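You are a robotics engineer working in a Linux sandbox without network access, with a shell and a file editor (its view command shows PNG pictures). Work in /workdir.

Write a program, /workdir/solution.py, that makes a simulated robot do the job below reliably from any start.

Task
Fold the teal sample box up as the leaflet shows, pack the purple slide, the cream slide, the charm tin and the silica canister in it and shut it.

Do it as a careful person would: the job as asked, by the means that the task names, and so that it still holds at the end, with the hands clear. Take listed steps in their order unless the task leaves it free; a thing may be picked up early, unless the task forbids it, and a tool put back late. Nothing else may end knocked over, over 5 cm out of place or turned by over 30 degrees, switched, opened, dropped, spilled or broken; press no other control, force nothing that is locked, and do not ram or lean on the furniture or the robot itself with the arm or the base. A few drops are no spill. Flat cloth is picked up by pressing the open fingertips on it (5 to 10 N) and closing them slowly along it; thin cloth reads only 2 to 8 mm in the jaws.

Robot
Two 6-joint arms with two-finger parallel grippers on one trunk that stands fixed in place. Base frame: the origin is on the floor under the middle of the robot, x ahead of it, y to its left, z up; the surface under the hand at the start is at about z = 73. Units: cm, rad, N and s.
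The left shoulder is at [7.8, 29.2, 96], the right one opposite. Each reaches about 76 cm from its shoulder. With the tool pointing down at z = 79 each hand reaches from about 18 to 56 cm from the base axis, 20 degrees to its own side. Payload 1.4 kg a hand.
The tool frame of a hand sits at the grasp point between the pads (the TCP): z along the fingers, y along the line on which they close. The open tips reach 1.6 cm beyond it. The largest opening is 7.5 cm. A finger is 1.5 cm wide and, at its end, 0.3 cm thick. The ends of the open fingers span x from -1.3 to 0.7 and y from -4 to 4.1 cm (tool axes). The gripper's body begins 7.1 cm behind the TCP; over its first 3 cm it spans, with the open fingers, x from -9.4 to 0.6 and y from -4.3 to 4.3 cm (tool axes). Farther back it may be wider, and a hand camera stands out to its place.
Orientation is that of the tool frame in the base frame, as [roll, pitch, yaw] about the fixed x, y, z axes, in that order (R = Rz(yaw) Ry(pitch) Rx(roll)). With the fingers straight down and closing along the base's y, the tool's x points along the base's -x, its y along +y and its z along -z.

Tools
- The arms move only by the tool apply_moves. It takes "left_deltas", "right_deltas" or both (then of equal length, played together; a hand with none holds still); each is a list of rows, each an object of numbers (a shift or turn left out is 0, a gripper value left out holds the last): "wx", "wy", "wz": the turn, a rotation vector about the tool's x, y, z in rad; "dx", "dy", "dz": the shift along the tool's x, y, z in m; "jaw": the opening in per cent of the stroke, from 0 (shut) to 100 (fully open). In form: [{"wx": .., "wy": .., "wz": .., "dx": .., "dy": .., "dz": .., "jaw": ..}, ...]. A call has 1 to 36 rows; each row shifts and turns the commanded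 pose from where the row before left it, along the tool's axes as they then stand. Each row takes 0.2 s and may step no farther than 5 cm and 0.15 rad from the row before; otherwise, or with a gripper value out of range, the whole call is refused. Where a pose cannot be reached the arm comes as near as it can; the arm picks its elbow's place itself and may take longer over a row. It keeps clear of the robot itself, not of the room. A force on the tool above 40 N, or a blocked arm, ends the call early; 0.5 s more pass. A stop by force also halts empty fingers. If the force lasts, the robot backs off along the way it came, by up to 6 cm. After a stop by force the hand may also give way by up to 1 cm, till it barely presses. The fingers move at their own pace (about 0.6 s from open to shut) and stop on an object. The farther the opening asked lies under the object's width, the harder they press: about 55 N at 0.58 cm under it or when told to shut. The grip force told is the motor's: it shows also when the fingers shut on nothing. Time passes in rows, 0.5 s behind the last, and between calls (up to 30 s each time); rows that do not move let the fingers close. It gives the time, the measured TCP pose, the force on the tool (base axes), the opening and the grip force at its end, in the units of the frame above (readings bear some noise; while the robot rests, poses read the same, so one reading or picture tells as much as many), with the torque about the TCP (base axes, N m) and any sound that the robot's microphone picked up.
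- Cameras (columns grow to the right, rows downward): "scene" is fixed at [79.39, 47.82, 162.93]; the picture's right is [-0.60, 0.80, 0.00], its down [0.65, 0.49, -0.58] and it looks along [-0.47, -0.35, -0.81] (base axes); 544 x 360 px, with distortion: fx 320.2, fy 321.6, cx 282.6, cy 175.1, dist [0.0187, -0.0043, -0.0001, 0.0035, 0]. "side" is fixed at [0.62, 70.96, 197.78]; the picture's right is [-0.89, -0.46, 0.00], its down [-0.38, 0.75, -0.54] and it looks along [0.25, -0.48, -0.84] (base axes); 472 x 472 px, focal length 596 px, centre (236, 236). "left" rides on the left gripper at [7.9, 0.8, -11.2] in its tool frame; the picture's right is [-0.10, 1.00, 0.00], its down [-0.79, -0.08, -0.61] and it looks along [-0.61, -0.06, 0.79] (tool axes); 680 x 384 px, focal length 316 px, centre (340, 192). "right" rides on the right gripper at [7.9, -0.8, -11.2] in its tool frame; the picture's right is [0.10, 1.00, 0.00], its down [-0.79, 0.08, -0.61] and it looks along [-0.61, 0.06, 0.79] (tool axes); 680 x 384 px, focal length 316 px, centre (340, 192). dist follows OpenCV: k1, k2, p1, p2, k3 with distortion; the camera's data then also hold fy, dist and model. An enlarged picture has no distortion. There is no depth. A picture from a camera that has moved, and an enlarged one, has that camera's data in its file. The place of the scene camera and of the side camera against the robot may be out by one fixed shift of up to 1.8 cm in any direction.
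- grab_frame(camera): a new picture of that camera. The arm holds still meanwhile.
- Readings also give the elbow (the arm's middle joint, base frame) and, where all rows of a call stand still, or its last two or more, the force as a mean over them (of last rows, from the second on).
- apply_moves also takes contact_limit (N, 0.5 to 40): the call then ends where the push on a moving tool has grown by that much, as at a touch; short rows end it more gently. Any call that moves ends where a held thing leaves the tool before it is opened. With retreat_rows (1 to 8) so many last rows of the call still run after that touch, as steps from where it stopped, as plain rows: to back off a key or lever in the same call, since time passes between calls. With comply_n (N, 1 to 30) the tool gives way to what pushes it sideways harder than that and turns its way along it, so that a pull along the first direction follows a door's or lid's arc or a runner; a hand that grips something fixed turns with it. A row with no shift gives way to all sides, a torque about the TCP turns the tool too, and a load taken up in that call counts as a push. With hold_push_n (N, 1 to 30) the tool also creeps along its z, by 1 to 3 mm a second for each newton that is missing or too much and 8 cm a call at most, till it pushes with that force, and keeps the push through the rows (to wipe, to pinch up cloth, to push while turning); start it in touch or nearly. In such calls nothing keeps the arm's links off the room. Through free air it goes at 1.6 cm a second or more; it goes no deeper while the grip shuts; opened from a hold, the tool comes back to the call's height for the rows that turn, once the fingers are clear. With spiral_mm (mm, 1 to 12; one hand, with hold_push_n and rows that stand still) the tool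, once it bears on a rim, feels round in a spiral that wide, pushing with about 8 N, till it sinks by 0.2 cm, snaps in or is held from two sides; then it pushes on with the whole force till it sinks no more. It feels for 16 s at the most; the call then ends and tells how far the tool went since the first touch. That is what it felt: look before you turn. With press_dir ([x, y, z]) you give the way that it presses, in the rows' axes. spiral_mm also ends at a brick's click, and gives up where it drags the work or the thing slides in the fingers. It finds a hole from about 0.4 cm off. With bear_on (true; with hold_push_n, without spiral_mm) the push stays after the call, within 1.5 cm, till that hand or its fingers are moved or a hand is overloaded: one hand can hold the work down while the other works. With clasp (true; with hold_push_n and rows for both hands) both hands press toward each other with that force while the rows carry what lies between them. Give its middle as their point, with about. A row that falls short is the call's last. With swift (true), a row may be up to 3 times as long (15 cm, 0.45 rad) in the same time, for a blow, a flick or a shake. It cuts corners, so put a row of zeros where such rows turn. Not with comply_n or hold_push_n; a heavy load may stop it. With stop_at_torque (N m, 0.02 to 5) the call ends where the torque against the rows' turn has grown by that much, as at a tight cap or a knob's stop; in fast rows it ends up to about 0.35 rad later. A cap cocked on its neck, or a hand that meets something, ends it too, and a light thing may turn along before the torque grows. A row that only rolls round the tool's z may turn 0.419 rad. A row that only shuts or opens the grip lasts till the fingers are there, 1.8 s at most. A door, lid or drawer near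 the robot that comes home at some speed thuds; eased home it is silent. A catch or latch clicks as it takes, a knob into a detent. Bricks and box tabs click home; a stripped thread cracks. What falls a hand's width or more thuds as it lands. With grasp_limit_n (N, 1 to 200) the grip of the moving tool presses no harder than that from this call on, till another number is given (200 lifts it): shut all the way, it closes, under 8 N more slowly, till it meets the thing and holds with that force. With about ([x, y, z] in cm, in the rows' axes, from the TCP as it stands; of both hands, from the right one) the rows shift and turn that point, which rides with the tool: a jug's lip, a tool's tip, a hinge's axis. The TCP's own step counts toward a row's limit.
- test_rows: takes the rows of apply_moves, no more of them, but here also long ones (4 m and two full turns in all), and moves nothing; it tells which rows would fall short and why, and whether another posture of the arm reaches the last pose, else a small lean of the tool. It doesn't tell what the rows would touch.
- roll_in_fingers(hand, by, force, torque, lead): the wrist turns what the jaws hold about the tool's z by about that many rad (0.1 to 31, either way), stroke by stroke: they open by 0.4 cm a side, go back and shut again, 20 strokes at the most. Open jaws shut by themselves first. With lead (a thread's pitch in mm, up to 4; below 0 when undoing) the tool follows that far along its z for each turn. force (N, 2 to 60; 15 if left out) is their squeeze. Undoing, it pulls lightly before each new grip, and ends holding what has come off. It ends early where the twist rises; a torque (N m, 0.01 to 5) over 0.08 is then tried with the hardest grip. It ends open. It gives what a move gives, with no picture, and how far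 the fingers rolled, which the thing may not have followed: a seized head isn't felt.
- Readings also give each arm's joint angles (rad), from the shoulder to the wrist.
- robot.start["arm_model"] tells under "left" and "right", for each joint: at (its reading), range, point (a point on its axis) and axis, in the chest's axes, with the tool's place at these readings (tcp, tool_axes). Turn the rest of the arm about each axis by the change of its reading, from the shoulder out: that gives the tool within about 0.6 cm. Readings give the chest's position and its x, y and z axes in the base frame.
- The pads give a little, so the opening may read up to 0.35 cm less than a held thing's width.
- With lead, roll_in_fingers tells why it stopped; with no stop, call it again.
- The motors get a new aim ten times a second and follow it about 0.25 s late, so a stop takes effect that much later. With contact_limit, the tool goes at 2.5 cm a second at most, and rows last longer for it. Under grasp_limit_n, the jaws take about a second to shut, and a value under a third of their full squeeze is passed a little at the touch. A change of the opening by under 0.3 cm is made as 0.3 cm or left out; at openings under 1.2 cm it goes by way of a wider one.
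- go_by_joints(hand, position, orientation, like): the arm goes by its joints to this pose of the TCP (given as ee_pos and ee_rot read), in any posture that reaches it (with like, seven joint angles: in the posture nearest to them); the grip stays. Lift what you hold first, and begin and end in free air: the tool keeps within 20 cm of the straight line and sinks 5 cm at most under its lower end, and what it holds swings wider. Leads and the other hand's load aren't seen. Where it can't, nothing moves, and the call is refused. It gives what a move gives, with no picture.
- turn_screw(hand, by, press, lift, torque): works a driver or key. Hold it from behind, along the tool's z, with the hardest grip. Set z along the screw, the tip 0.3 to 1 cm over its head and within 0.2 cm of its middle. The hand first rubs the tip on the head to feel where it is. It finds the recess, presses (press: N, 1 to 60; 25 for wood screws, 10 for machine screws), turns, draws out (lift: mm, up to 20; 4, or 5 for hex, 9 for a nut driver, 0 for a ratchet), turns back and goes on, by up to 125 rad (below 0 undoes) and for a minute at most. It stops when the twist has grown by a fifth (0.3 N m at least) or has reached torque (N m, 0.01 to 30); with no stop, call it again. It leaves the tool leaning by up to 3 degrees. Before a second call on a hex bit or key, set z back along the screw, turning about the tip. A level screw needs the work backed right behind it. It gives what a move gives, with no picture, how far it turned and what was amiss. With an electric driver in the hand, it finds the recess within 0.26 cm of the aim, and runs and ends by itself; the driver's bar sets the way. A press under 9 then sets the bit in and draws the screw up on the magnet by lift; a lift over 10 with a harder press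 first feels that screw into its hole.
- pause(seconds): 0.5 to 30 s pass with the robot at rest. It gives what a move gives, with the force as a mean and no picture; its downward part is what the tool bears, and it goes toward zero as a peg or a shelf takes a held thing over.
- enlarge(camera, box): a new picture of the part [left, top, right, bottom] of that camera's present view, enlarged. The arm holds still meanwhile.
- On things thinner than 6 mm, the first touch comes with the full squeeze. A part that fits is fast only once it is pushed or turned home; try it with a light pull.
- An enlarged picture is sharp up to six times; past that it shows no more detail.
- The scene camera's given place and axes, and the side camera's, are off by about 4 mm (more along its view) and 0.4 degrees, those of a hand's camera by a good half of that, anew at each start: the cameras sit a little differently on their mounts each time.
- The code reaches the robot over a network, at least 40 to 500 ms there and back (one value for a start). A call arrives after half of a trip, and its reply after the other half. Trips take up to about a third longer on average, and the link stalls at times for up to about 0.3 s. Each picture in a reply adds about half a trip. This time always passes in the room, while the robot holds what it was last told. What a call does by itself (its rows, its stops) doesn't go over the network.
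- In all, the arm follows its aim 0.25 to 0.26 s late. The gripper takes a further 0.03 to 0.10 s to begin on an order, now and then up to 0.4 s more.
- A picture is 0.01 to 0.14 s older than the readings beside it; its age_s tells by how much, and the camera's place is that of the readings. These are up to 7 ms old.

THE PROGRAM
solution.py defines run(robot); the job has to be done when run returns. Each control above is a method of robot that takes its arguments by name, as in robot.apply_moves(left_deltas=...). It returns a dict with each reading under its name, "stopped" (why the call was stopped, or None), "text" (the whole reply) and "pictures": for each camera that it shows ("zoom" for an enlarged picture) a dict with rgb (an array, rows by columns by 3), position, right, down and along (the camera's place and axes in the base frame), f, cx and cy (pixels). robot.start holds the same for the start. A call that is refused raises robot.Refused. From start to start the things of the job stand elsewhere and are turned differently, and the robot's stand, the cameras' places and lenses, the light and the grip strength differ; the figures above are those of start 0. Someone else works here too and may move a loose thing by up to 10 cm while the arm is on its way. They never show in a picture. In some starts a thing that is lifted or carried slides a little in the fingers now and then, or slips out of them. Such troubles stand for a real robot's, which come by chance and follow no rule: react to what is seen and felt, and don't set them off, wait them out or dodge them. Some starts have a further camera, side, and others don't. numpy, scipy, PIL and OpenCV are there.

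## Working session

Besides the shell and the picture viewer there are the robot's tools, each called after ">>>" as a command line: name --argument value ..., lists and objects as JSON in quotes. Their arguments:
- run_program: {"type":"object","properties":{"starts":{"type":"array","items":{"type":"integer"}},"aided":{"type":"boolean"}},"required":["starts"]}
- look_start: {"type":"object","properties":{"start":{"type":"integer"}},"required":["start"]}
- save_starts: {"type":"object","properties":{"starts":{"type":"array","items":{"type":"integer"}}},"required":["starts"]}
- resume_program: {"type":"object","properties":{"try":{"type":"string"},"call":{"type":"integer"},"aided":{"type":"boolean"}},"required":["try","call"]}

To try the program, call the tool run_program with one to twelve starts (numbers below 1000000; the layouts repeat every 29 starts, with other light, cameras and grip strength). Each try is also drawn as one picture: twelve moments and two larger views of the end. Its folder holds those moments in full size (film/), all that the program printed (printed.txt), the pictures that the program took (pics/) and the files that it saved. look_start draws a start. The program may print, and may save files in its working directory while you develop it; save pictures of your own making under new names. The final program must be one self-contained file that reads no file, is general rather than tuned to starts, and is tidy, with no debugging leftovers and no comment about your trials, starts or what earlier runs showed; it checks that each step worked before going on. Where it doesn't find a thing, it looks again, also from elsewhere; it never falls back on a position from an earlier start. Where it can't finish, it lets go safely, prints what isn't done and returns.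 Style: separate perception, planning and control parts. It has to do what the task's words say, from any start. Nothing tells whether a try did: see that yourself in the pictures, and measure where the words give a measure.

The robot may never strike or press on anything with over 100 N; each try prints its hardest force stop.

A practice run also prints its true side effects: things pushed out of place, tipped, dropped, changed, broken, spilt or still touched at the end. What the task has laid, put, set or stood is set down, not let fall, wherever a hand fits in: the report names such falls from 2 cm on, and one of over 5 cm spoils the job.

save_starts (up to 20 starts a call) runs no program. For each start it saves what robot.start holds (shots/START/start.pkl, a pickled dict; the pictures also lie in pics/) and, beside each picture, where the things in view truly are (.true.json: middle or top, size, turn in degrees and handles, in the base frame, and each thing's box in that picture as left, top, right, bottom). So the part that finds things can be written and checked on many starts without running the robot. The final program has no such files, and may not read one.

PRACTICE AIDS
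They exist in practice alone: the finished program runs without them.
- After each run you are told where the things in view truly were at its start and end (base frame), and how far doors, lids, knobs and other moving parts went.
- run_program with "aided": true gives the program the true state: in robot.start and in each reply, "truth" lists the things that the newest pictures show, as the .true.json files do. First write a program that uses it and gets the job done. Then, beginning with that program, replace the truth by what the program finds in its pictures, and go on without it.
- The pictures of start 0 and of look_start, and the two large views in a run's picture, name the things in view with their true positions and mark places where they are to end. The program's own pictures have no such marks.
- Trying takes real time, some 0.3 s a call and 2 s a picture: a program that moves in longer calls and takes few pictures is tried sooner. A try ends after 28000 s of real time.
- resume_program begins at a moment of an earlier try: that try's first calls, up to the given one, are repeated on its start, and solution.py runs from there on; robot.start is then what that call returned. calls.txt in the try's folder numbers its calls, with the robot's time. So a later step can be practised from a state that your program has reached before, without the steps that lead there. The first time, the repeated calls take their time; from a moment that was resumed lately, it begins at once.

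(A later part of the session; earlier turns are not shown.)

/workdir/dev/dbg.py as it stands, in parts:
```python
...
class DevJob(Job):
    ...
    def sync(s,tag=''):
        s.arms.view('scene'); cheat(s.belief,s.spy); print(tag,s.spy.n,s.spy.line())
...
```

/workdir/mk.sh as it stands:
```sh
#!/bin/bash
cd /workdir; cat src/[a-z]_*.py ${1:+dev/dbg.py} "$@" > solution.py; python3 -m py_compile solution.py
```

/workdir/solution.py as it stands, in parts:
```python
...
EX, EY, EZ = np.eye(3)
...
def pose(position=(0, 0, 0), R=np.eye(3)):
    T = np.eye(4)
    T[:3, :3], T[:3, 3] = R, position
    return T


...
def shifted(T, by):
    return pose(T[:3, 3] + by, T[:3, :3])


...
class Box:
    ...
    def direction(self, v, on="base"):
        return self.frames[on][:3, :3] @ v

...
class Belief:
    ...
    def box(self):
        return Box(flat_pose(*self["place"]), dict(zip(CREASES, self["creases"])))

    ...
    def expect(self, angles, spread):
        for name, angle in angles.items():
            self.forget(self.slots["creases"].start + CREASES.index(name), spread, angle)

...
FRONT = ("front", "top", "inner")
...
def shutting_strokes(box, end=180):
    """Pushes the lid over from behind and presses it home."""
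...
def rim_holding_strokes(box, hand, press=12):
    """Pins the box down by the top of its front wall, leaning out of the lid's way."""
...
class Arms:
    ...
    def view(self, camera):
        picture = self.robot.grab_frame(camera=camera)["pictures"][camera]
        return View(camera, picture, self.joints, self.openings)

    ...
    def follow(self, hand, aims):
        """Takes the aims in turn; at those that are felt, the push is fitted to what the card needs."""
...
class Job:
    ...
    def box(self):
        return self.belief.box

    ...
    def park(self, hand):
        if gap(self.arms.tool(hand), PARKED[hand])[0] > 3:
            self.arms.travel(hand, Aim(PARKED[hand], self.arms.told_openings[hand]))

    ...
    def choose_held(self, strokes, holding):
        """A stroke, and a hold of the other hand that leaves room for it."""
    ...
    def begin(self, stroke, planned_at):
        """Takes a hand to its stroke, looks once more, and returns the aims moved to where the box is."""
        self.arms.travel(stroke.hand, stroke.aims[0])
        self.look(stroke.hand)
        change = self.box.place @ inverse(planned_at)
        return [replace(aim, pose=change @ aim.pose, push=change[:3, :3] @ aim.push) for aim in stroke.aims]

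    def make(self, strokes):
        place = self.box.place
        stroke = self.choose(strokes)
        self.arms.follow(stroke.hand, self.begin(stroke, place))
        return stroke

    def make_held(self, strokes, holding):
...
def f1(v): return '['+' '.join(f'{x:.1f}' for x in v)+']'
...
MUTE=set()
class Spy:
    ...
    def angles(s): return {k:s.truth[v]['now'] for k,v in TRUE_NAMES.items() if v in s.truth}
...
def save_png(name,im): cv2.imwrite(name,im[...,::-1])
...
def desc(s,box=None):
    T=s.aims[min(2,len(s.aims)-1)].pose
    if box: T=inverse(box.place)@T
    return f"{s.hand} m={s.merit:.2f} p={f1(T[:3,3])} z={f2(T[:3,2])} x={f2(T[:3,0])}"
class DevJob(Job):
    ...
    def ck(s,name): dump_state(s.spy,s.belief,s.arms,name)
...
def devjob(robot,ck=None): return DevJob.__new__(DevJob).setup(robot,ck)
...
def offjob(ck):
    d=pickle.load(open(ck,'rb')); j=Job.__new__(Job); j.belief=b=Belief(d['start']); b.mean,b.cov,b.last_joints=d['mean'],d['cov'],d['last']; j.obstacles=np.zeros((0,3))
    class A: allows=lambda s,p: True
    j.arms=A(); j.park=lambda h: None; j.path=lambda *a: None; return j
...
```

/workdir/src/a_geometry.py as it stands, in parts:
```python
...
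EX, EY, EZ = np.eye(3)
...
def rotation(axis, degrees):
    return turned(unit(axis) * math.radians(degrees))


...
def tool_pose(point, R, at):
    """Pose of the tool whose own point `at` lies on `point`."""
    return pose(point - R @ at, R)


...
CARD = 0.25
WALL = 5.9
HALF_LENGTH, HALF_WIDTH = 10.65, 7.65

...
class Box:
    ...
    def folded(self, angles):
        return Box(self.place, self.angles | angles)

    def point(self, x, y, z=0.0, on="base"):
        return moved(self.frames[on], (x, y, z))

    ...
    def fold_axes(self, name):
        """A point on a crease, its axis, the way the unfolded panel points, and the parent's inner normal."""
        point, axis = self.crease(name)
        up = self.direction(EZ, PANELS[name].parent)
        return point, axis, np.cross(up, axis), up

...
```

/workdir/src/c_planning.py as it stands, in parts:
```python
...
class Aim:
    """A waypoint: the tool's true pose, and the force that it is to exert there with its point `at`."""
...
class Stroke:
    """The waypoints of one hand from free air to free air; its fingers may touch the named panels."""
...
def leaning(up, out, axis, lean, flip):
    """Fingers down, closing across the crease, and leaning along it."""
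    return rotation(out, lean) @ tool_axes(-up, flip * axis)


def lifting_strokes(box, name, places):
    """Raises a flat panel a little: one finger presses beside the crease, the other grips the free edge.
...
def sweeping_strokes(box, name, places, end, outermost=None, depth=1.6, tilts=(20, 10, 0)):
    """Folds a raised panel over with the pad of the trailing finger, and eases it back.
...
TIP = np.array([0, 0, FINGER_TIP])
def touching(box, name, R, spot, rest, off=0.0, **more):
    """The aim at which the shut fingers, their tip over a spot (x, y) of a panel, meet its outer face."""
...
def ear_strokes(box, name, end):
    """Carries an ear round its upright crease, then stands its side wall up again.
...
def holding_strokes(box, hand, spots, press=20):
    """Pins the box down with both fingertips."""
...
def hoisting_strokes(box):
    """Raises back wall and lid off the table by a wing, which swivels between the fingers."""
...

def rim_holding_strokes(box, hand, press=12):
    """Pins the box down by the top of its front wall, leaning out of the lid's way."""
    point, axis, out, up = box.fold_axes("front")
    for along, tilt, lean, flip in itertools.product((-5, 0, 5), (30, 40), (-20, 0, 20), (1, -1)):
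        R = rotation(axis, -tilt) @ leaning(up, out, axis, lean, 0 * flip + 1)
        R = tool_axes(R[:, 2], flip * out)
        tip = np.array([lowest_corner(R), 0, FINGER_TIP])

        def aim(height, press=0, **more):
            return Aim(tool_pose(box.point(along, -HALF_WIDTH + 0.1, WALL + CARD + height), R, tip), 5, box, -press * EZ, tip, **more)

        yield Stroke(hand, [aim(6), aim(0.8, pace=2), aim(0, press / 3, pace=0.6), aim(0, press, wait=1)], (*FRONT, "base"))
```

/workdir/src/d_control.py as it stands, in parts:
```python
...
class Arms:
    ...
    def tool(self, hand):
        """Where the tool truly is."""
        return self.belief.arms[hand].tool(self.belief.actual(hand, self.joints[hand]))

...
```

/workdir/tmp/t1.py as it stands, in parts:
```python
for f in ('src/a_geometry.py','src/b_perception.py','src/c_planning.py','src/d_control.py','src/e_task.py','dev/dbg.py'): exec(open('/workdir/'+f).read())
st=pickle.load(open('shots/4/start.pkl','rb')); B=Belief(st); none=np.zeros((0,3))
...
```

View /workdir/tmp/a.png

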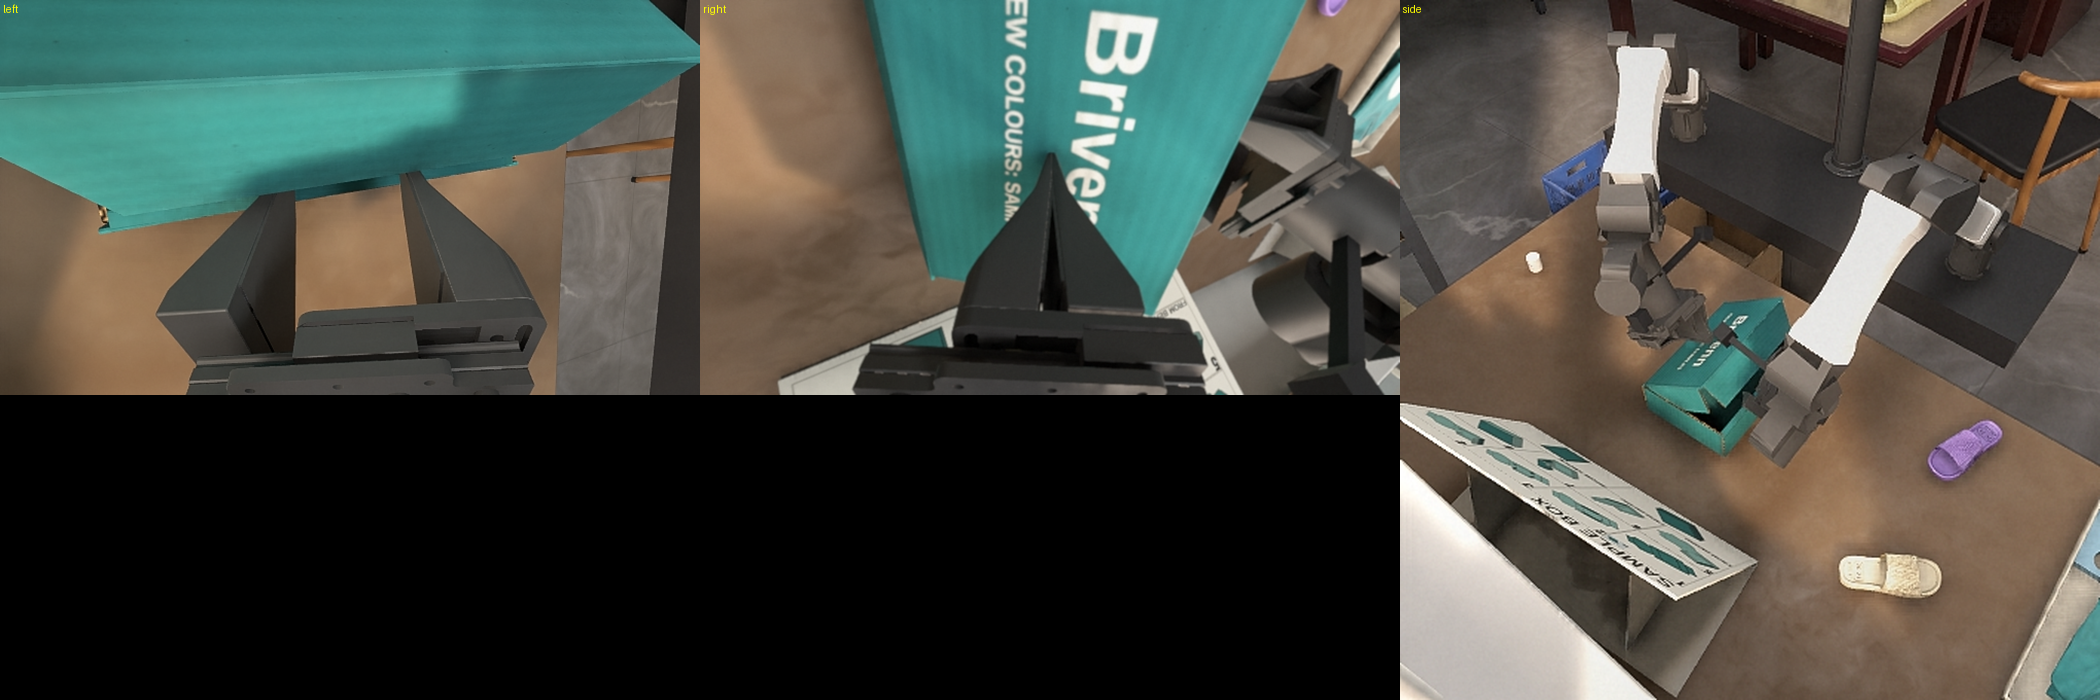

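```bash
cd /workdir && cat > dev/y1.py <<'E'
MUTE|={*FRONT,'side+','side-','front ear+','front ear-','back ear+','back ear-'}
def rim(box,hand):
    for s in rim_holding_strokes(box,hand):
        if abs(s.aims[-1].pose[2,1])<0.05: yield s
def run(robot):
    j=devjob(robot,'/workdir/runs/069_start4/ck_hoisted.pkl')
    names=['back','lid','wing+','wing-','flap']
    place=j.box.place; st,ho=j.choose_held(shutting_strokes(j.box),rim); print(desc(st,j.box),'|',desc(ho,j.box))
    pin=j.begin(ho,place); j.arms.follow(ho.hand,pin); aims=j.begin(st,place)
    def show(i,a):
        j.arms.view('scene'); t=j.spy.angles(); print(i,*[round(a.box.angles[n]) for n in names[:2]],'|',*[round(t[n]) for n in names],f1(j.spy.place()),end=' ;; ')
    j.arms.follow(st.hand,aims[:11]); show(10,aims[10])
    j.arms.follow(ho.hand,[pin[2],pin[1],replace(pin[1],pose=shifted(pin[1].pose,-6*j.box.direction(EY)))]); show(10,aims[10]); j.ck('half')
    for i,a in enumerate(aims[11:17],11):
        j.arms.follow(st.hand,[a]); show(i,a)
    j.ck('landed')
    for c in ('left','right','side'):
        r=j.spy.grab_frame(camera=c); save_png(c+'.png',r['pictures'][c]['rgb'])
E
./mk.sh dev/y1.py && cat > tmp/t3.py <<'E'
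exec(open('/workdir/solution.py').read())
j=offjob('/workdir/runs/069_start4/ck_hoisted.pkl')
st,ho=j.choose_held(shutting_strokes(j.box),rim); print(desc(st,j.box),'|',desc(ho,j.box)); print([round(a.box.angles['lid']) for a in st.aims])
E
python tmp/t3.py
```

```text
right m=0.00 p=[0.0 25.8 5.9] z=[0.00 -0.77 -0.63] x=[1.00 0.00 0.00] | left m=0.00 p=[0.0 -7.3 8.1] z=[-0.00 0.50 -0.87] x=[0.00 0.87 0.50]
[10, 10, 10, 10, 10, 10, 10, 10, 10, 18, 34, 50, 55, 60, 65, 70, 75, 80, 85, 90, 90, 90, 90]
```

>>> resume_program --try "069_start4" --call 532 --aided true

```text
start 4: the program ran to its end; ended at 1333 s after 25 calls; force stops 0; side effects: sample box lid is still touched; picture: runs/071_start4/film.png
truly, at the start (base frame, cm): teal sample box middle [41.2, 5.8, 73.1], turned -179.0 degrees; purple slide middle [29.1, 44.7, 75.2], turned -108.0 degrees; teal sample box inside top [41.2, 5.6, 73.3], turned -179.0 degrees; cream slide middle [52.5, 45.4, 75.2], turned 34.0 degrees; charm tin middle [26.9, -25.5, 74.1], turned 13.0 degrees; silica canister middle [43.0, -36.8, 74.5], turned 57.0 degrees; teal sample box inner wall middle [41.0, 22.9, 73.1], turned to -0.0 degrees (shut 90.0, open 0.0); teal sample box right front ear middle [27.5, 15.8, 73.1], turned to -0.0 degrees (shut 90.0, open 0.0); teal sample box wall top middle [41.0, 19.7, 73.1], turned to -0.0 degrees (shut 90.0, open 0.0); teal sample box front wall middle [41.1, 16.4, 73.1], turned to -0.0 degrees (shut 90.0, open 0.0); teal sample box right side middle [27.6, 5.6, 73.1], turned to 0.0 degrees (shut 90.0, open 0.0); teal sample box right back ear middle [27.8, -4.7, 73.1], turned to 0.0 degrees (shut 90.0, open 0.0); teal sample box right lid wing middle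 [29.1, -15.5, 73.1], turned to 0.0 degrees (shut 90.0, open 0.0); teal sample box left front ear middle [54.7, 16.2, 73.1], turned to -0.0 degrees (shut 90.0, open 0.0); teal sample box back wall middle [41.4, -4.8, 73.1], turned to -0.0 degrees (shut 90.0, open 0.0); teal sample box lid middle [41.5, -14.9, 73.1], turned to -0.0 degrees (shut 90.0, open 0.0)
truly, at the end (base frame, cm): teal sample box middle [41.9, 8.9, 73.1], turned -177.0 degrees; purple slide middle [29.1, 44.7, 75.2], turned -108.0 degrees; cream slide middle [52.5, 45.4, 75.2], turned 34.0 degrees; charm tin middle [26.6, -25.5, 74.1], turned 14.0 degrees; silica canister middle [43.0, -36.8, 74.5], turned 57.0 degrees; teal sample box lid middle [41.9, 8.0, 81.6], turned to 68.3 degrees (shut 90.0, open 0.0); teal sample box wall top middle [41.5, 16.3, 79.1], turned to 85.1 degrees (shut 90.0, open 0.0); teal sample box lid flap middle [41.6, 15.3, 81.8], turned to 95.4 degrees (shut 90.0, open 0.0); teal sample box front wall middle [41.5, 16.6, 76.1], turned to 89.6 degrees (shut 90.0, open 0.0); teal sample box inner wall middle [41.5, 15.9, 76.2], turned to 94.2 degrees (shut 90.0, open 0.0); teal sample box back wall middle [42.3, 1.3, 76.1], turned to 90.5 degrees (shut 90.0, open 0.0); teal sample box left lid wing middle [51.9, 9.6, 79.7], turned to 93.5 degrees (shut 90.0, open 0.0); teal sample box right lid wing middle [31.9, 8.6, 79.7], turned to 94.8 degrees (shut 90.0, open 0.0); teal sample box left side middle [52.5, 9.5, 76.1], turned to 91.2 degrees (shut 90.0, open 0.0); teal sample box right side middle [31.3, 8.4, 76.1], turned to 90.4 degrees (shut 90.0, open 0.0); leaflet middle [73.8, 10.9, 86.3], turned -83.0 degrees
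truly, parts that move: teal sample box inner wall turns from 90 (shut) to 0 (open) degrees: -0 at the start, -0 to 94.3 on the way, 94.2 at the end; teal sample box right front ear turns from 90 (shut) to 0 (open) degrees: -0 at the start, -0 to -0 on the way, -0 at the end; teal sample box wall top turns from 90 (shut) to 0 (open) degrees: -0 at the start, -0 to 85.1 on the way, 85.1 at the end; teal sample box front wall turns from 90 (shut) to 0 (open) degrees: -0 at the start, -0 to 89.6 on the way, 89.6 at the end; teal sample box right side turns from 90 (shut) to 0 (open) degrees: 0 at the start, 0 to 90.5 on the way, 90.4 at the end; teal sample box right back ear turns from 90 (shut) to 0 (open) degrees: 0 at the start, 0 to 95.4 on the way, 95.2 at the end; teal sample box right lid wing turns from 90 (shut) to 0 (open) degrees: 0 at the start, 0 to 98.4 on the way, 94.8 at the end; teal sample box left front ear turns from 90 (shut) to 0 (open) degrees: -0 at the start, -0 to -0 on the way, -0 at the end
right m=0.00 p=[0.0 25.8 5.9] z=[0.00 -0.77 -0.63] x=[1.00 0.00 0.00] | left m=0.00 p=[0.0 -7.3 8.1] z=[-0.00 0.50 -0.87] x=[0.00 0.87 0.50]
10 90 34 | 90 31 95 94 95 [41.9 8.4 -177.0] ;; 10 90 34 | 90 31 95 94 95 [41.9 8.5 -177.0] ;; CK half call 542
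11 90 50 | 90 42 95 94 95 [41.9 8.9 -177.0] ;; 12 90 55 | 90 49 95 94 95 [41.9 8.9 -177.0] ;; 13 90 60 | 90 53 95 94 95 [41.9 8.9 -177.0] ;; 14 90 65 | 90 57 95 94 95 [41.9 8.9 -177.0] ;; 15 90 70 | 90 63 95 94 95 [41.9 8.9 -177.0] ;; 16 90 75 | 90 68 95 94 95 [41.9 8.9 -177.0] ;; CK landed call 554
```

```bash
cd /workdir && cat > dev/y1.py <<'E'
MUTE|={'front','side+','side-','front ear+','front ear-','back ear+','back ear-'}
def run(robot):
    j=devjob(robot,'/workdir/runs/071_start4/ck_landed.pkl'); j.sync()
    names=['back','lid','wing+','wing-','flap','top']
    box=j.box; point,axis,out,up=box.fold_axes('back')
    def show(i):
        j.arms.view('scene'); t=j.spy.angles(); print(i,*[round(t[n],1) for n in names],f1(j.spy.place()))
    R=j.arms.tool('right')[:3,:3]
    def on_lid(lid,press,**more):
        a=touching(box.folded({'back':90,'lid':lid}),'lid',R,(0,19.5),0,**more); return replace(a,push=-press*up)
    j.arms.follow('right',[on_lid(76,3,wait=2)]); show('land')
    j.arms.follow('right',[on_lid(76,5,wait=2)]); show('land')
    RL=j.arms.tool('left')[:3,:3]
    RL=rotation(axis,15)@RL
    def tuck(y,z=7.3,**more): return Aim(tool_pose(box.point(0,y,z),RL,np.array([0.3,0,1.6])),0,box,**more)
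    print(RL[:,2])
    j.arms.follow('left',[tuck(-10,wait=4)]); show('ready')
    for y in(-7.6,-7.0,-6.5,-6.0,-5.5):
        j.arms.follow('left',[tuck(y,wait=1,pace=.5)]); show(y)
    j.arms.follow('left',[tuck(-11)]); show('away')
    j.ck('tucked')
    for l,p in((80,3),(85,3),(90,3),(90,8),(90,15),(90,3),(88,0),(80,0),(70,0),(55,0)):
        j.arms.follow('right',[on_lid(l,p,wait=2,pace=.6)]); show((l,p))
E
./mk.sh dev/y1.py
```

```text
(no output)
```

>>> resume_program --try "071_start4" --call 554 --aided true

```text
start 4: the program ran to its end; ended at 1366 s after 39 calls; force stops 0; side effects: sample box lid is still touched; picture: runs/072_start4/film.png
truly, at the start (base frame, cm): teal sample box middle [41.2, 5.8, 73.1], turned -179.0 degrees; purple slide middle [29.1, 44.7, 75.2], turned -108.0 degrees; teal sample box inside top [41.2, 5.6, 73.3], turned -179.0 degrees; cream slide middle [52.5, 45.4, 75.2], turned 34.0 degrees; charm tin middle [26.9, -25.5, 74.1], turned 13.0 degrees; silica canister middle [43.0, -36.8, 74.5], turned 57.0 degrees; teal sample box inner wall middle [41.0, 22.9, 73.1], turned to -0.0 degrees (shut 90.0, open 0.0); teal sample box right front ear middle [27.5, 15.8, 73.1], turned to -0.0 degrees (shut 90.0, open 0.0); teal sample box wall top middle [41.0, 19.7, 73.1], turned to -0.0 degrees (shut 90.0, open 0.0); teal sample box front wall middle [41.1, 16.4, 73.1], turned to -0.0 degrees (shut 90.0, open 0.0); teal sample box right side middle [27.6, 5.6, 73.1], turned to 0.0 degrees (shut 90.0, open 0.0); teal sample box right back ear middle [27.8, -4.7, 73.1], turned to 0.0 degrees (shut 90.0, open 0.0); teal sample box right lid wing middle [29.1, -15.5, 73.1], turned to 0.0 degrees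 (shut 90.0, open 0.0); teal sample box left front ear middle [54.7, 16.2, 73.1], turned to -0.0 degrees (shut 90.0, open 0.0); teal sample box back wall middle [41.4, -4.8, 73.1], turned to -0.0 degrees (shut 90.0, open 0.0); teal sample box lid middle [41.5, -14.9, 73.1], turned to -0.0 degrees (shut 90.0, open 0.0)
truly, at the end (base frame, cm): teal sample box middle [41.8, 8.6, 73.1], turned -177.0 degrees; purple slide middle [29.1, 44.7, 75.2], turned -108.0 degrees; teal sample box inside top [41.8, 8.4, 73.3], turned -177.0 degrees; cream slide middle [52.5, 45.4, 75.2], turned 34.0 degrees; charm tin middle [26.6, -25.5, 74.1], turned 14.0 degrees; silica canister middle [43.0, -36.8, 74.5], turned 57.0 degrees; teal sample box lid middle [41.9, 6.8, 82.2], turned to 68.5 degrees (shut 90.0, open 0.0); teal sample box wall top middle [41.4, 15.9, 79.1], turned to 85.1 degrees (shut 90.0, open 0.0); teal sample box lid flap middle [41.5, 14.1, 83.0], turned to 95.3 degrees (shut 90.0, open 0.0); teal sample box front wall middle [41.4, 16.2, 76.1], turned to 89.6 degrees (shut 90.0, open 0.0); teal sample box inner wall middle [41.4, 15.5, 76.2], turned to 94.2 degrees (shut 90.0, open 0.0); teal sample box back wall middle [42.2, 0.7, 76.1], turned to 85.3 degrees (shut 90.0, open 0.0); teal sample box left lid wing middle [51.9, 8.7, 80.3], turned to 93.5 degrees (shut 90.0, open 0.0); teal sample box right lid wing middle [31.8, 7.6, 80.3], turned to 94.5 degrees (shut 90.0, open 0.0); teal sample box left back ear middle [49.8, 1.7, 76.0], turned to 91.0 degrees (shut 90.0, open 0.0); teal sample box right back ear middle [34.5, 0.9, 76.1], turned to 90.2 degrees (shut 90.0, open 0.0)
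truly, parts that move: teal sample box inner wall turns from 90 (shut) to 0 (open) degrees: -0 at the start, -0 to 94.3 on the way, 94.2 at the end; teal sample box right front ear turns from 90 (shut) to 0 (open) degrees: -0 at the start, -0 to -0 on the way, -0 at the end; teal sample box wall top turns from 90 (shut) to 0 (open) degrees: -0 at the start, -0 to 85.1 on the way, 85.1 at the end; teal sample box front wall turns from 90 (shut) to 0 (open) degrees: -0 at the start, -0 to 89.6 on the way, 89.6 at the end; teal sample box right side turns from 90 (shut) to 0 (open) degrees: 0 at the start, 0 to 90.5 on the way, 90.5 at the end; teal sample box right back ear turns from 90 (shut) to 0 (open) degrees: 0 at the start, 0 to 95.4 on the way, 90.2 at the end; teal sample box right lid wing turns from 90 (shut) to 0 (open) degrees: 0 at the start, 0 to 94.9 on the way, 94.5 at the end; teal sample box left front ear turns from 90 (shut) to 0 (open) degrees: -0 at the start, -0 to -0 on the way, -0 at the end
 555 [41.9 8.9 -177.0] top=85 inner=94 back=90 lid=68 flap=95 w+=95 w-=94
land 90.5 68.5 94.8 93.5 95.4 85.1 [41.9 8.9 -177.0]
land 90.5 68.5 94.8 93.5 95.3 85.1 [41.9 8.9 -177.0]
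[ 0.04 -0.71 -0.71]
ready 90.5 68.5 94.8 93.5 95.3 85.1 [41.9 8.9 -177.0]
-7.6 90.5 68.5 94.8 93.5 95.3 85.1 [41.9 8.9 -177.0]
-7.0 90.5 68.5 94.8 93.5 95.4 85.1 [41.9 8.9 -177.0]
-6.5 87.4 75.9 94.8 93.5 97.5 85.1 [42.0 8.8 -177.0]
-6.0 87.4 85.2 94.7 93.5 96.1 85.1 [41.9 8.2 -177.0]
-5.5 87.5 86.7 94.6 93.5 95.5 85.1 [41.9 7.9 -177.0]
away 87.6 86.9 94.6 93.5 95.5 85.1 [41.9 7.9 -177.0]
CK tucked call 573
(80, 3) 88.5 89.9 94.5 93.5 95.4 85.1 [41.9 7.9 -177.0]
(85, 3) 88.9 93.5 94.5 93.5 95.3 85.1 [41.9 7.9 -177.0]
(90, 3) 89.5 93.3 94.5 93.5 95.9 85.1 [41.9 7.9 -177.0]
(90, 8) 90.4 92.4 94.5 93.5 96.9 85.1 [41.9 7.9 -177.0]
(90, 15) 90.4 92.4 94.5 93.5 96.9 85.1 [41.9 7.9 -177.0]
(90, 3) 90.4 92.4 94.5 93.5 96.8 85.1 [41.9 7.9 -177.0]
(88, 0) 90.4 89.2 94.5 93.5 95.3 85.1 [41.9 8.1 -177.0]
(80, 0) 90.0 85.0 94.5 93.5 95.3 85.1 [41.9 8.1 -177.0]
(70, 0) 87.0 80.3 94.5 93.5 95.3 85.1 [41.8 8.4 -177.0]
(55, 0) 85.3 68.5 94.5 93.5 95.3 85.1 [41.8 8.6 -177.0]
```

```bash
cd /workdir
for r in 061 068; do sed -n '/^def offjob/,$p' runs/${r}_start4/solution.py | tail -n +5; echo ------; done; cat runs/068_start4/printed.txt | cut -c1-220
```

```text
------
SP=lambda box,h: holding_strokes(box,h,[(x,y) for x in(-5,0,5) for y in(11,16,21)])
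FL=lambda box,h: holding_strokes(box,h,[(x,y) for x in(-4,0,4) for y in(-3,0)],14)
MUTE|={*FRONT,'side+','side-','front ear+','front ear-'}
def held_steps(j,strokes,holding,names):
    place=j.box.place; st,ho=j.choose_held(strokes,holding); print(desc(st,j.box),'|',desc(ho,j.box))
    pin=j.begin(ho,place); j.arms.follow(ho.hand,pin); aims=j.begin(st,place)
    for i,a in enumerate(aims):
        j.arms.follow(st.hand,[a]); j.arms.view('scene'); t=j.spy.angles(); print(i,*[round(a.box.angles[n]) for n in names[:2]],'|',*[round(t[n]) for n in names],f1(j.spy.place()),end=' ;; ')
    print(); j.park(st.hand); j.arms.follow(ho.hand,pin[-2::-1]); j.park(ho.hand); j.sync()
def run(robot):
    j=devjob(robot,'/workdir/runs/062_start4/ck_hoisted.pkl')
    for n in('back ear+','back ear-'):
        st,ho=j.make_held(ear_strokes(j.box,n,170),rim_holding_strokes); print(desc(st,j.box),'|',desc(ho,j.box)); j.park(ho.hand); j.sync()
    j.ck('ears')
    held_steps(j,shutting_strokes(j.box,102),FL,['back','lid','wing+','wing-','flap']); j.ck('up')
    held_steps(j,shutting_strokes(j.box),rim_holding_strokes,['back','lid','wing+','wing-','flap']); j.ck('shut')
------
right m=-0.87 p=[7.0 9.3 4.6] z=[-0.08 -0.31 -0.95] x=[0.61 -0.77 0.20] | left m=0.00 p=[4.2 -7.1 8.0] z=[0.34 0.47 -0.81] x=[-0.18 0.88 0.43]
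 477 [41.7 8.5 -177.0] back=2? lid=8 flap=96 be+=96 be-=76? w+=84 w-=94
right m=-0.88 p=[-6.3 9.7 4.3] z=[-0.38 -0.42 -0.82] x=[0.65 -0.76 0.09] | left m=0.00 p=[-4.2 -7.2 8.0] z=[-0.34 0.47 -0.81] x=[0.18 0.88 0.43]
 498 [41.7 8.5 -177.0] back=2? lid=8 flap=96 be+=95 be-=93? w+=84 w-=94
CK ears call 498
right m=0.00 p=[-0.0 27.7 1.6] z=[-0.00 -0.79 -0.62] x=[1.00 -0.00 -0.00] | left m=0.00 p=[4.5 -0.0 1.8] z=[-0.50 0.03 -0.87] x=[0.86 -0.05 -0.50]
0 3 8 | 2 8 84 94 95 [41.8 8.5 -177.0] ;; 1 3 8 | 2 8 84 94 95 [41.8 8.5 -177.0] ;; 2 3 8 | 2 8 84 94 95 [41.8 8.5 -177.0] ;; 3 7 8 | 4 10 84 94 95 [41.8 8.5 -177.0] ;; 4 14 9 | 9 14 84 94 95 [41.8 8.5 -177.0] ;; 5 23 10
 542 [41.8 8.5 -177.0] back=28? lid=11 flap=96 be+=95 be-=93? w+=84 w-=94
CK up call 542
right m=0.00 p=[0.0 24.0 10.4] z=[0.00 -0.74 -0.67] x=[1.00 0.00 0.00] | left m=0.00 p=[0.8 -7.2 8.0] z=[-0.34 0.47 -0.81] x=[0.18 0.88 0.43]
0 28 11 | 28 11 84 94 96 [41.8 8.5 -178.0] ;; 1 28 11 | 28 11 84 94 96 [41.8 8.5 -178.0] ;; 2 28 11 | 28 11 84 94 96 [41.8 8.5 -178.0] ;; 3 34 11 | 33 11 84 94 96 [41.8 8.5 -178.0] ;; 4 43 10 | 40 13 84 94 96 [41.8 8.5 -
 598 [41.8 8.5 -177.0] back=45? lid=19 flap=96 be+=96 be-=93? w+=79 w-=94
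CK shut call 598
```

```bash
cd /workdir && python - <<'E'
import re
s=open('src/c_planning.py').read()
i=s.index('def rim_holding_strokes')
s=s[:i]+'''def rim_holding_strokes(box, hand, press=8):
    """Pins the box down by the top of its front wall with the side of the shut fingers, out of the lid's way."""
    point, axis, out, up = box.fold_axes("front")
    for along, tilt, lean, flip in itertools.product((-5, 0, 5), (50, 42), (-20, 0, 20), (1, -1)):
        R = rotation(axis, -tilt) @ leaning(up, out, axis, lean, flip)

        def aim(height, press=0, **more):
            return Aim(tool_pose(box.point(along, 0.3 - HALF_WIDTH, RIM + height), R, TIP), 0, box, -press * EZ, **more)

        yield Stroke(hand, [aim(6), aim(0.8, pace=2), aim(0, press / 3, pace=0.6), aim(0, press, wait=1)], (*FRONT, "base"))
'''
open('src/c_planning.py','w').write(s)
s=open('src/a_geometry.py').read()
s=s.replace("WALL = 5.9\n","RIM = 6.15\n"); open('src/a_geometry.py','w').write(s)
E
grep -n "WALL" src/*.py; sed -n '/^def run/,$p' runs/061_start4/solution.py
cat > dev/y1.py <<'E'
SP=lambda box,h: holding_strokes(box,h,[(x,y) for x in(-5,0,5) for y in(11,16,21)])
FL=lambda box,h: holding_strokes(box,h,[(x,y) for x in(-4,0,4) for y in(-3,0)],14)
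MUTE|={*FRONT,'side+','side-','front ear+','front ear-'}
def held(j,g,h):
    st,ho=j.make_held(g,h); j.park(ho.hand); j.sync(st.hand)
def run(robot):
    j=devjob(robot,'/workdir/runs/058_start4/ck_wing-.pkl'); j.sync()
    for n in('back ear+','back ear-'): held(j,ear_strokes(j.box,n,170),rim_holding_strokes)
    j.make(lifting_strokes(j.box,'flap',(-3,0,3))); j.sync()
    held(j,sweeping_strokes(j.box,'flap',(-3,0,3),92,depth=1.4),FL); j.ck('flap')
    held(j,hoisting_strokes(j.box),FL); j.ck('hoisted')
    held(j,shutting_strokes(j.box,102),FL); j.ck('up')
E
./mk.sh dev/y1.py; cat > tmp/t3.py <<'E'
exec(open('/workdir/solution.py').read())
j=offjob('/workdir/runs/058_start4/ck_wing-.pkl'); print(j.belief['place'],j.box.angles)
def t(n,g,h):
    try: st,ho=j.choose_held(g,h); print(n,desc(st,j.box),'|',desc(ho,j.box))
    except Unfinished as e: print(n,e)
for n in('back ear+','back ear-'): t(n,ear_strokes(j.box,n,170),rim_holding_strokes); j.belief.expect({n:95},1)
j.belief.expect({'flap':15},1); t('flap',sweeping_strokes(j.box,'flap',(-3,0,3),92,depth=1.4),FL)
j.belief.expect({'flap':47},1); t('hoist',hoisting_strokes(j.box),FL)
j.belief.expect({'back':16,'lid':10},1)
t('up',shutting_strokes(j.box,102),FL)
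E
python tmp/t3.py
```

```text
def run(robot):
    j=devjob(robot,'/workdir/runs/058_start4/ck_wing-.pkl')
    j.park('left'); drag(j,'right',(0,20),(4,0))
    n='flap'
    st=j.make(lifting_strokes(j.box,n,(-1,0,1))); print(desc(st,j.box)); j.look(st.hand); j.sync()
    j.ck('flaplift')
    st,ho=j.make_held(sweeping_strokes(j.box,n,(-1,0,1),150,depth=1.4),SP); print(desc(st,j.box),'|',desc(ho,j.box)); j.park('left'); j.sync()
    j.ck(n)
    closeup(j,'right',j.box.point(0,18,2),j.box.direction((.7,-.3,-.8)),24,'c1',half=10)
[ 37.9   7.5 178. ] {'front': np.float64(89.6), 'top': np.float64(83.5), 'inner': np.float64(95.7), 'back': np.float64(-0.0), 'lid': np.float64(0.0), 'flap': np.float64(0.2), 'side+': np.float64(90.1), 'front ear+': np.float64(89.6), 'back ear+': np.float64(79.2), 'wing+': np.float64(94.6), 'side-': np.float64(89.7), 'front ear-': np.float64(89.6), 'back ear-': np.float64(75.3), 'wing-': np.float64(93.9)}
back ear+ right m=-1.04 p=[6.7 9.5 4.5] z=[0.08 -0.45 -0.89] x=[0.60 -0.69 0.40] | left m=0.00 p=[4.5 -8.4 7.3] z=[0.34 0.63 -0.70] x=[0.94 -0.23 0.25]
back ear- right m=-0.74 p=[-6.8 9.7 4.4] z=[-0.08 -0.45 -0.89] x=[0.31 -0.86 0.41] | left m=0.00 p=[-4.5 -8.4 7.3] z=[-0.34 0.63 -0.70] x=[0.94 0.23 -0.25]
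flap right m=0.00 p=[-3.3 29.1 3.0] z=[-0.00 -0.34 -0.94] x=[1.00 0.00 -0.00] | left m=0.00 p=[-3.7 0.5 1.8] z=[-0.23 -0.44 -0.87] x=[0.41 0.76 -0.50]
hoist right m=0.32 p=[-9.3 21.3 3.4] z=[-0.24 -0.00 -0.97] x=[0.00 1.00 -0.00] | left m=0.00 p=[4.5 0.0 1.8] z=[-0.50 -0.02 -0.87] x=[0.87 0.03 -0.50]
up right m=-0.13 p=[0.0 25.8 5.8] z=[-0.00 -0.77 -0.63] x=[1.00 -0.00 -0.00] | left m=0.00 p=[4.0 -0.5 1.8] z=[-0.02 0.50 -0.87] x=[0.03 -0.87 -0.50]
```

>>> resume_program --try "058_start4" --call 387 --aided true

```text
start 4: the program crashed; ended at 1224 s after 84 calls; force stops 0; side effects: none; picture: runs/073_start4/film.png
truly, at the start (base frame, cm): teal sample box middle [41.2, 5.8, 73.1], turned -179.0 degrees; purple slide middle [29.1, 44.7, 75.2], turned -108.0 degrees; teal sample box inside top [41.2, 5.6, 73.3], turned -179.0 degrees; cream slide middle [52.5, 45.4, 75.2], turned 34.0 degrees; charm tin middle [26.9, -25.5, 74.1], turned 13.0 degrees; silica canister middle [43.0, -36.8, 74.5], turned 57.0 degrees; teal sample box inner wall middle [41.0, 22.9, 73.1], turned to -0.0 degrees (shut 90.0, open 0.0); teal sample box right front ear middle [27.5, 15.8, 73.1], turned to -0.0 degrees (shut 90.0, open 0.0); teal sample box wall top middle [41.0, 19.7, 73.1], turned to -0.0 degrees (shut 90.0, open 0.0); teal sample box front wall middle [41.1, 16.4, 73.1], turned to -0.0 degrees (shut 90.0, open 0.0); teal sample box right side middle [27.6, 5.6, 73.1], turned to 0.0 degrees (shut 90.0, open 0.0); teal sample box right back ear middle [27.8, -4.7, 73.1], turned to 0.0 degrees (shut 90.0, open 0.0); teal sample box right lid wing middle [29.1, -15.5, 73.1], turned to 0.0 degrees (shut 90.0, open 0.0); teal sample box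 left front ear middle [54.7, 16.2, 73.1], turned to -0.0 degrees (shut 90.0, open 0.0); teal sample box back wall middle [41.4, -4.8, 73.1], turned to -0.0 degrees (shut 90.0, open 0.0); teal sample box lid middle [41.5, -14.9, 73.1], turned to -0.0 degrees (shut 90.0, open 0.0)
truly, at the end (base frame, cm): teal sample box middle [37.7, 8.4, 73.1], turned 177.0 degrees; purple slide middle [29.1, 44.7, 75.2], turned -108.0 degrees; teal sample box inside top [37.7, 8.2, 73.3], turned 177.0 degrees; cream slide middle [52.5, 45.4, 75.2], turned 34.0 degrees; charm tin middle [26.0, -25.6, 74.1], turned 19.0 degrees; silica canister middle [43.0, -36.8, 74.5], turned 57.0 degrees; teal sample box lid flap middle [36.2, -20.2, 79.9], turned to 46.8 degrees (shut 90.0, open 0.0); teal sample box wall top middle [38.1, 15.7, 79.1], turned to 83.6 degrees (shut 90.0, open 0.0); teal sample box right front ear middle [30.4, 16.1, 76.1], turned to 89.6 degrees (shut 90.0, open 0.0); teal sample box front wall middle [38.1, 16.1, 76.1], turned to 89.6 degrees (shut 90.0, open 0.0); teal sample box inner wall middle [38.1, 15.4, 76.2], turned to 95.6 degrees (shut 90.0, open 0.0); teal sample box right lid wing middle [26.7, -11.3, 78.4], turned to 94.5 degrees (shut 90.0, open 0.0); teal sample box left front ear middle [45.8, 15.3, 76.1], turned to 89.6 degrees (shut 90.0, open 0.0); teal sample box lid middle [36.7, -12.0, 76.1], turned to -0.5 degrees (shut 90.0, open 0.0); teal sample box right side middle [27.1, 8.9, 76.1], turned to 90.2 degrees (shut 90.0, open 0.0); teal sample box left lid wing middle [46.7, -12.3, 78.4], turned to 93.9 degrees (shut 90.0, open 0.0)
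truly, parts that move: teal sample box inner wall turns from 90 (shut) to 0 (open) degrees: -0 at the start, -1.6 to 110.4 on the way, 95.6 at the end; teal sample box right front ear turns from 90 (shut) to 0 (open) degrees: -0 at the start, -33.8 to 149.7 on the way, 89.6 at the end; teal sample box wall top turns from 90 (shut) to 0 (open) degrees: -0 at the start, -0 to 97.5 on the way, 83.6 at the end; teal sample box front wall turns from 90 (shut) to 0 (open) degrees: -0 at the start, -0.1 to 90.6 on the way, 89.6 at the end; teal sample box right side turns from 90 (shut) to 0 (open) degrees: 0 at the start, 0 to 150.7 on the way, 90.2 at the end; teal sample box right back ear turns from 90 (shut) to 0 (open) degrees: 0 at the start, -34 to 172 on the way, 95.7 at the end; teal sample box right lid wing turns from 90 (shut) to 0 (open) degrees: 0 at the start, 0 to 172 on the way, 94.5 at the end; teal sample box left front ear turns from 90 (shut) to 0 (open) degrees: -0 at the start, -17.4 to 144.4 on the way, 89.6 at the end
 388 [37.9 7.5 178.0] be+=79 be-=75 w+=95 w-=94
right 410 [37.8 7.5 178.0] be+=96? be-=75? w+=95 w-=94
   look 416 right 0.5
right 431 [37.6 7.9 177.0] be+=96? be-=92? w+=94 w-=93
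 440 [37.7 8.4 177.0] flap=18 be+=96 be-=91 w+=94 w-=93
right 457 [37.7 8.4 177.0] flap=47 be+=96? be-=91? w+=94 w-=93
CK flap call 457
right 471 [37.7 8.4 177.0] back=14? flap=47 be+=96? be-=91? w+=94 w-=94
CK hoisted call 471
Traceback (most recent call last):
  File "solution.py", line 1451, in run
    held(j,shutting_strokes(j.box,102),FL); j.ck('up')
    ~~~~^^^^^^^^^^^^^^^^^^^^^^^^^^^^^^^^^^
  File "solution.py", line 1444, in held
    st,ho=j.make_held(g,h); j.park(ho.hand); j.sync(st.hand)
          ~~~~~~~~~~~^^^^^
  File "solution.py", line 1304, in make_held
    stroke, hold = self.choose_held(strokes, holding)
                   ~~~~~~~~~~~~~~~~^^^^^^^^^^^^^^^^^^
  File "solution.py", line 1287, in choose_held
    raise Unfinished("no way to reach with both hands")
<run_path>.Unfinished: no way to reach with both hands
```

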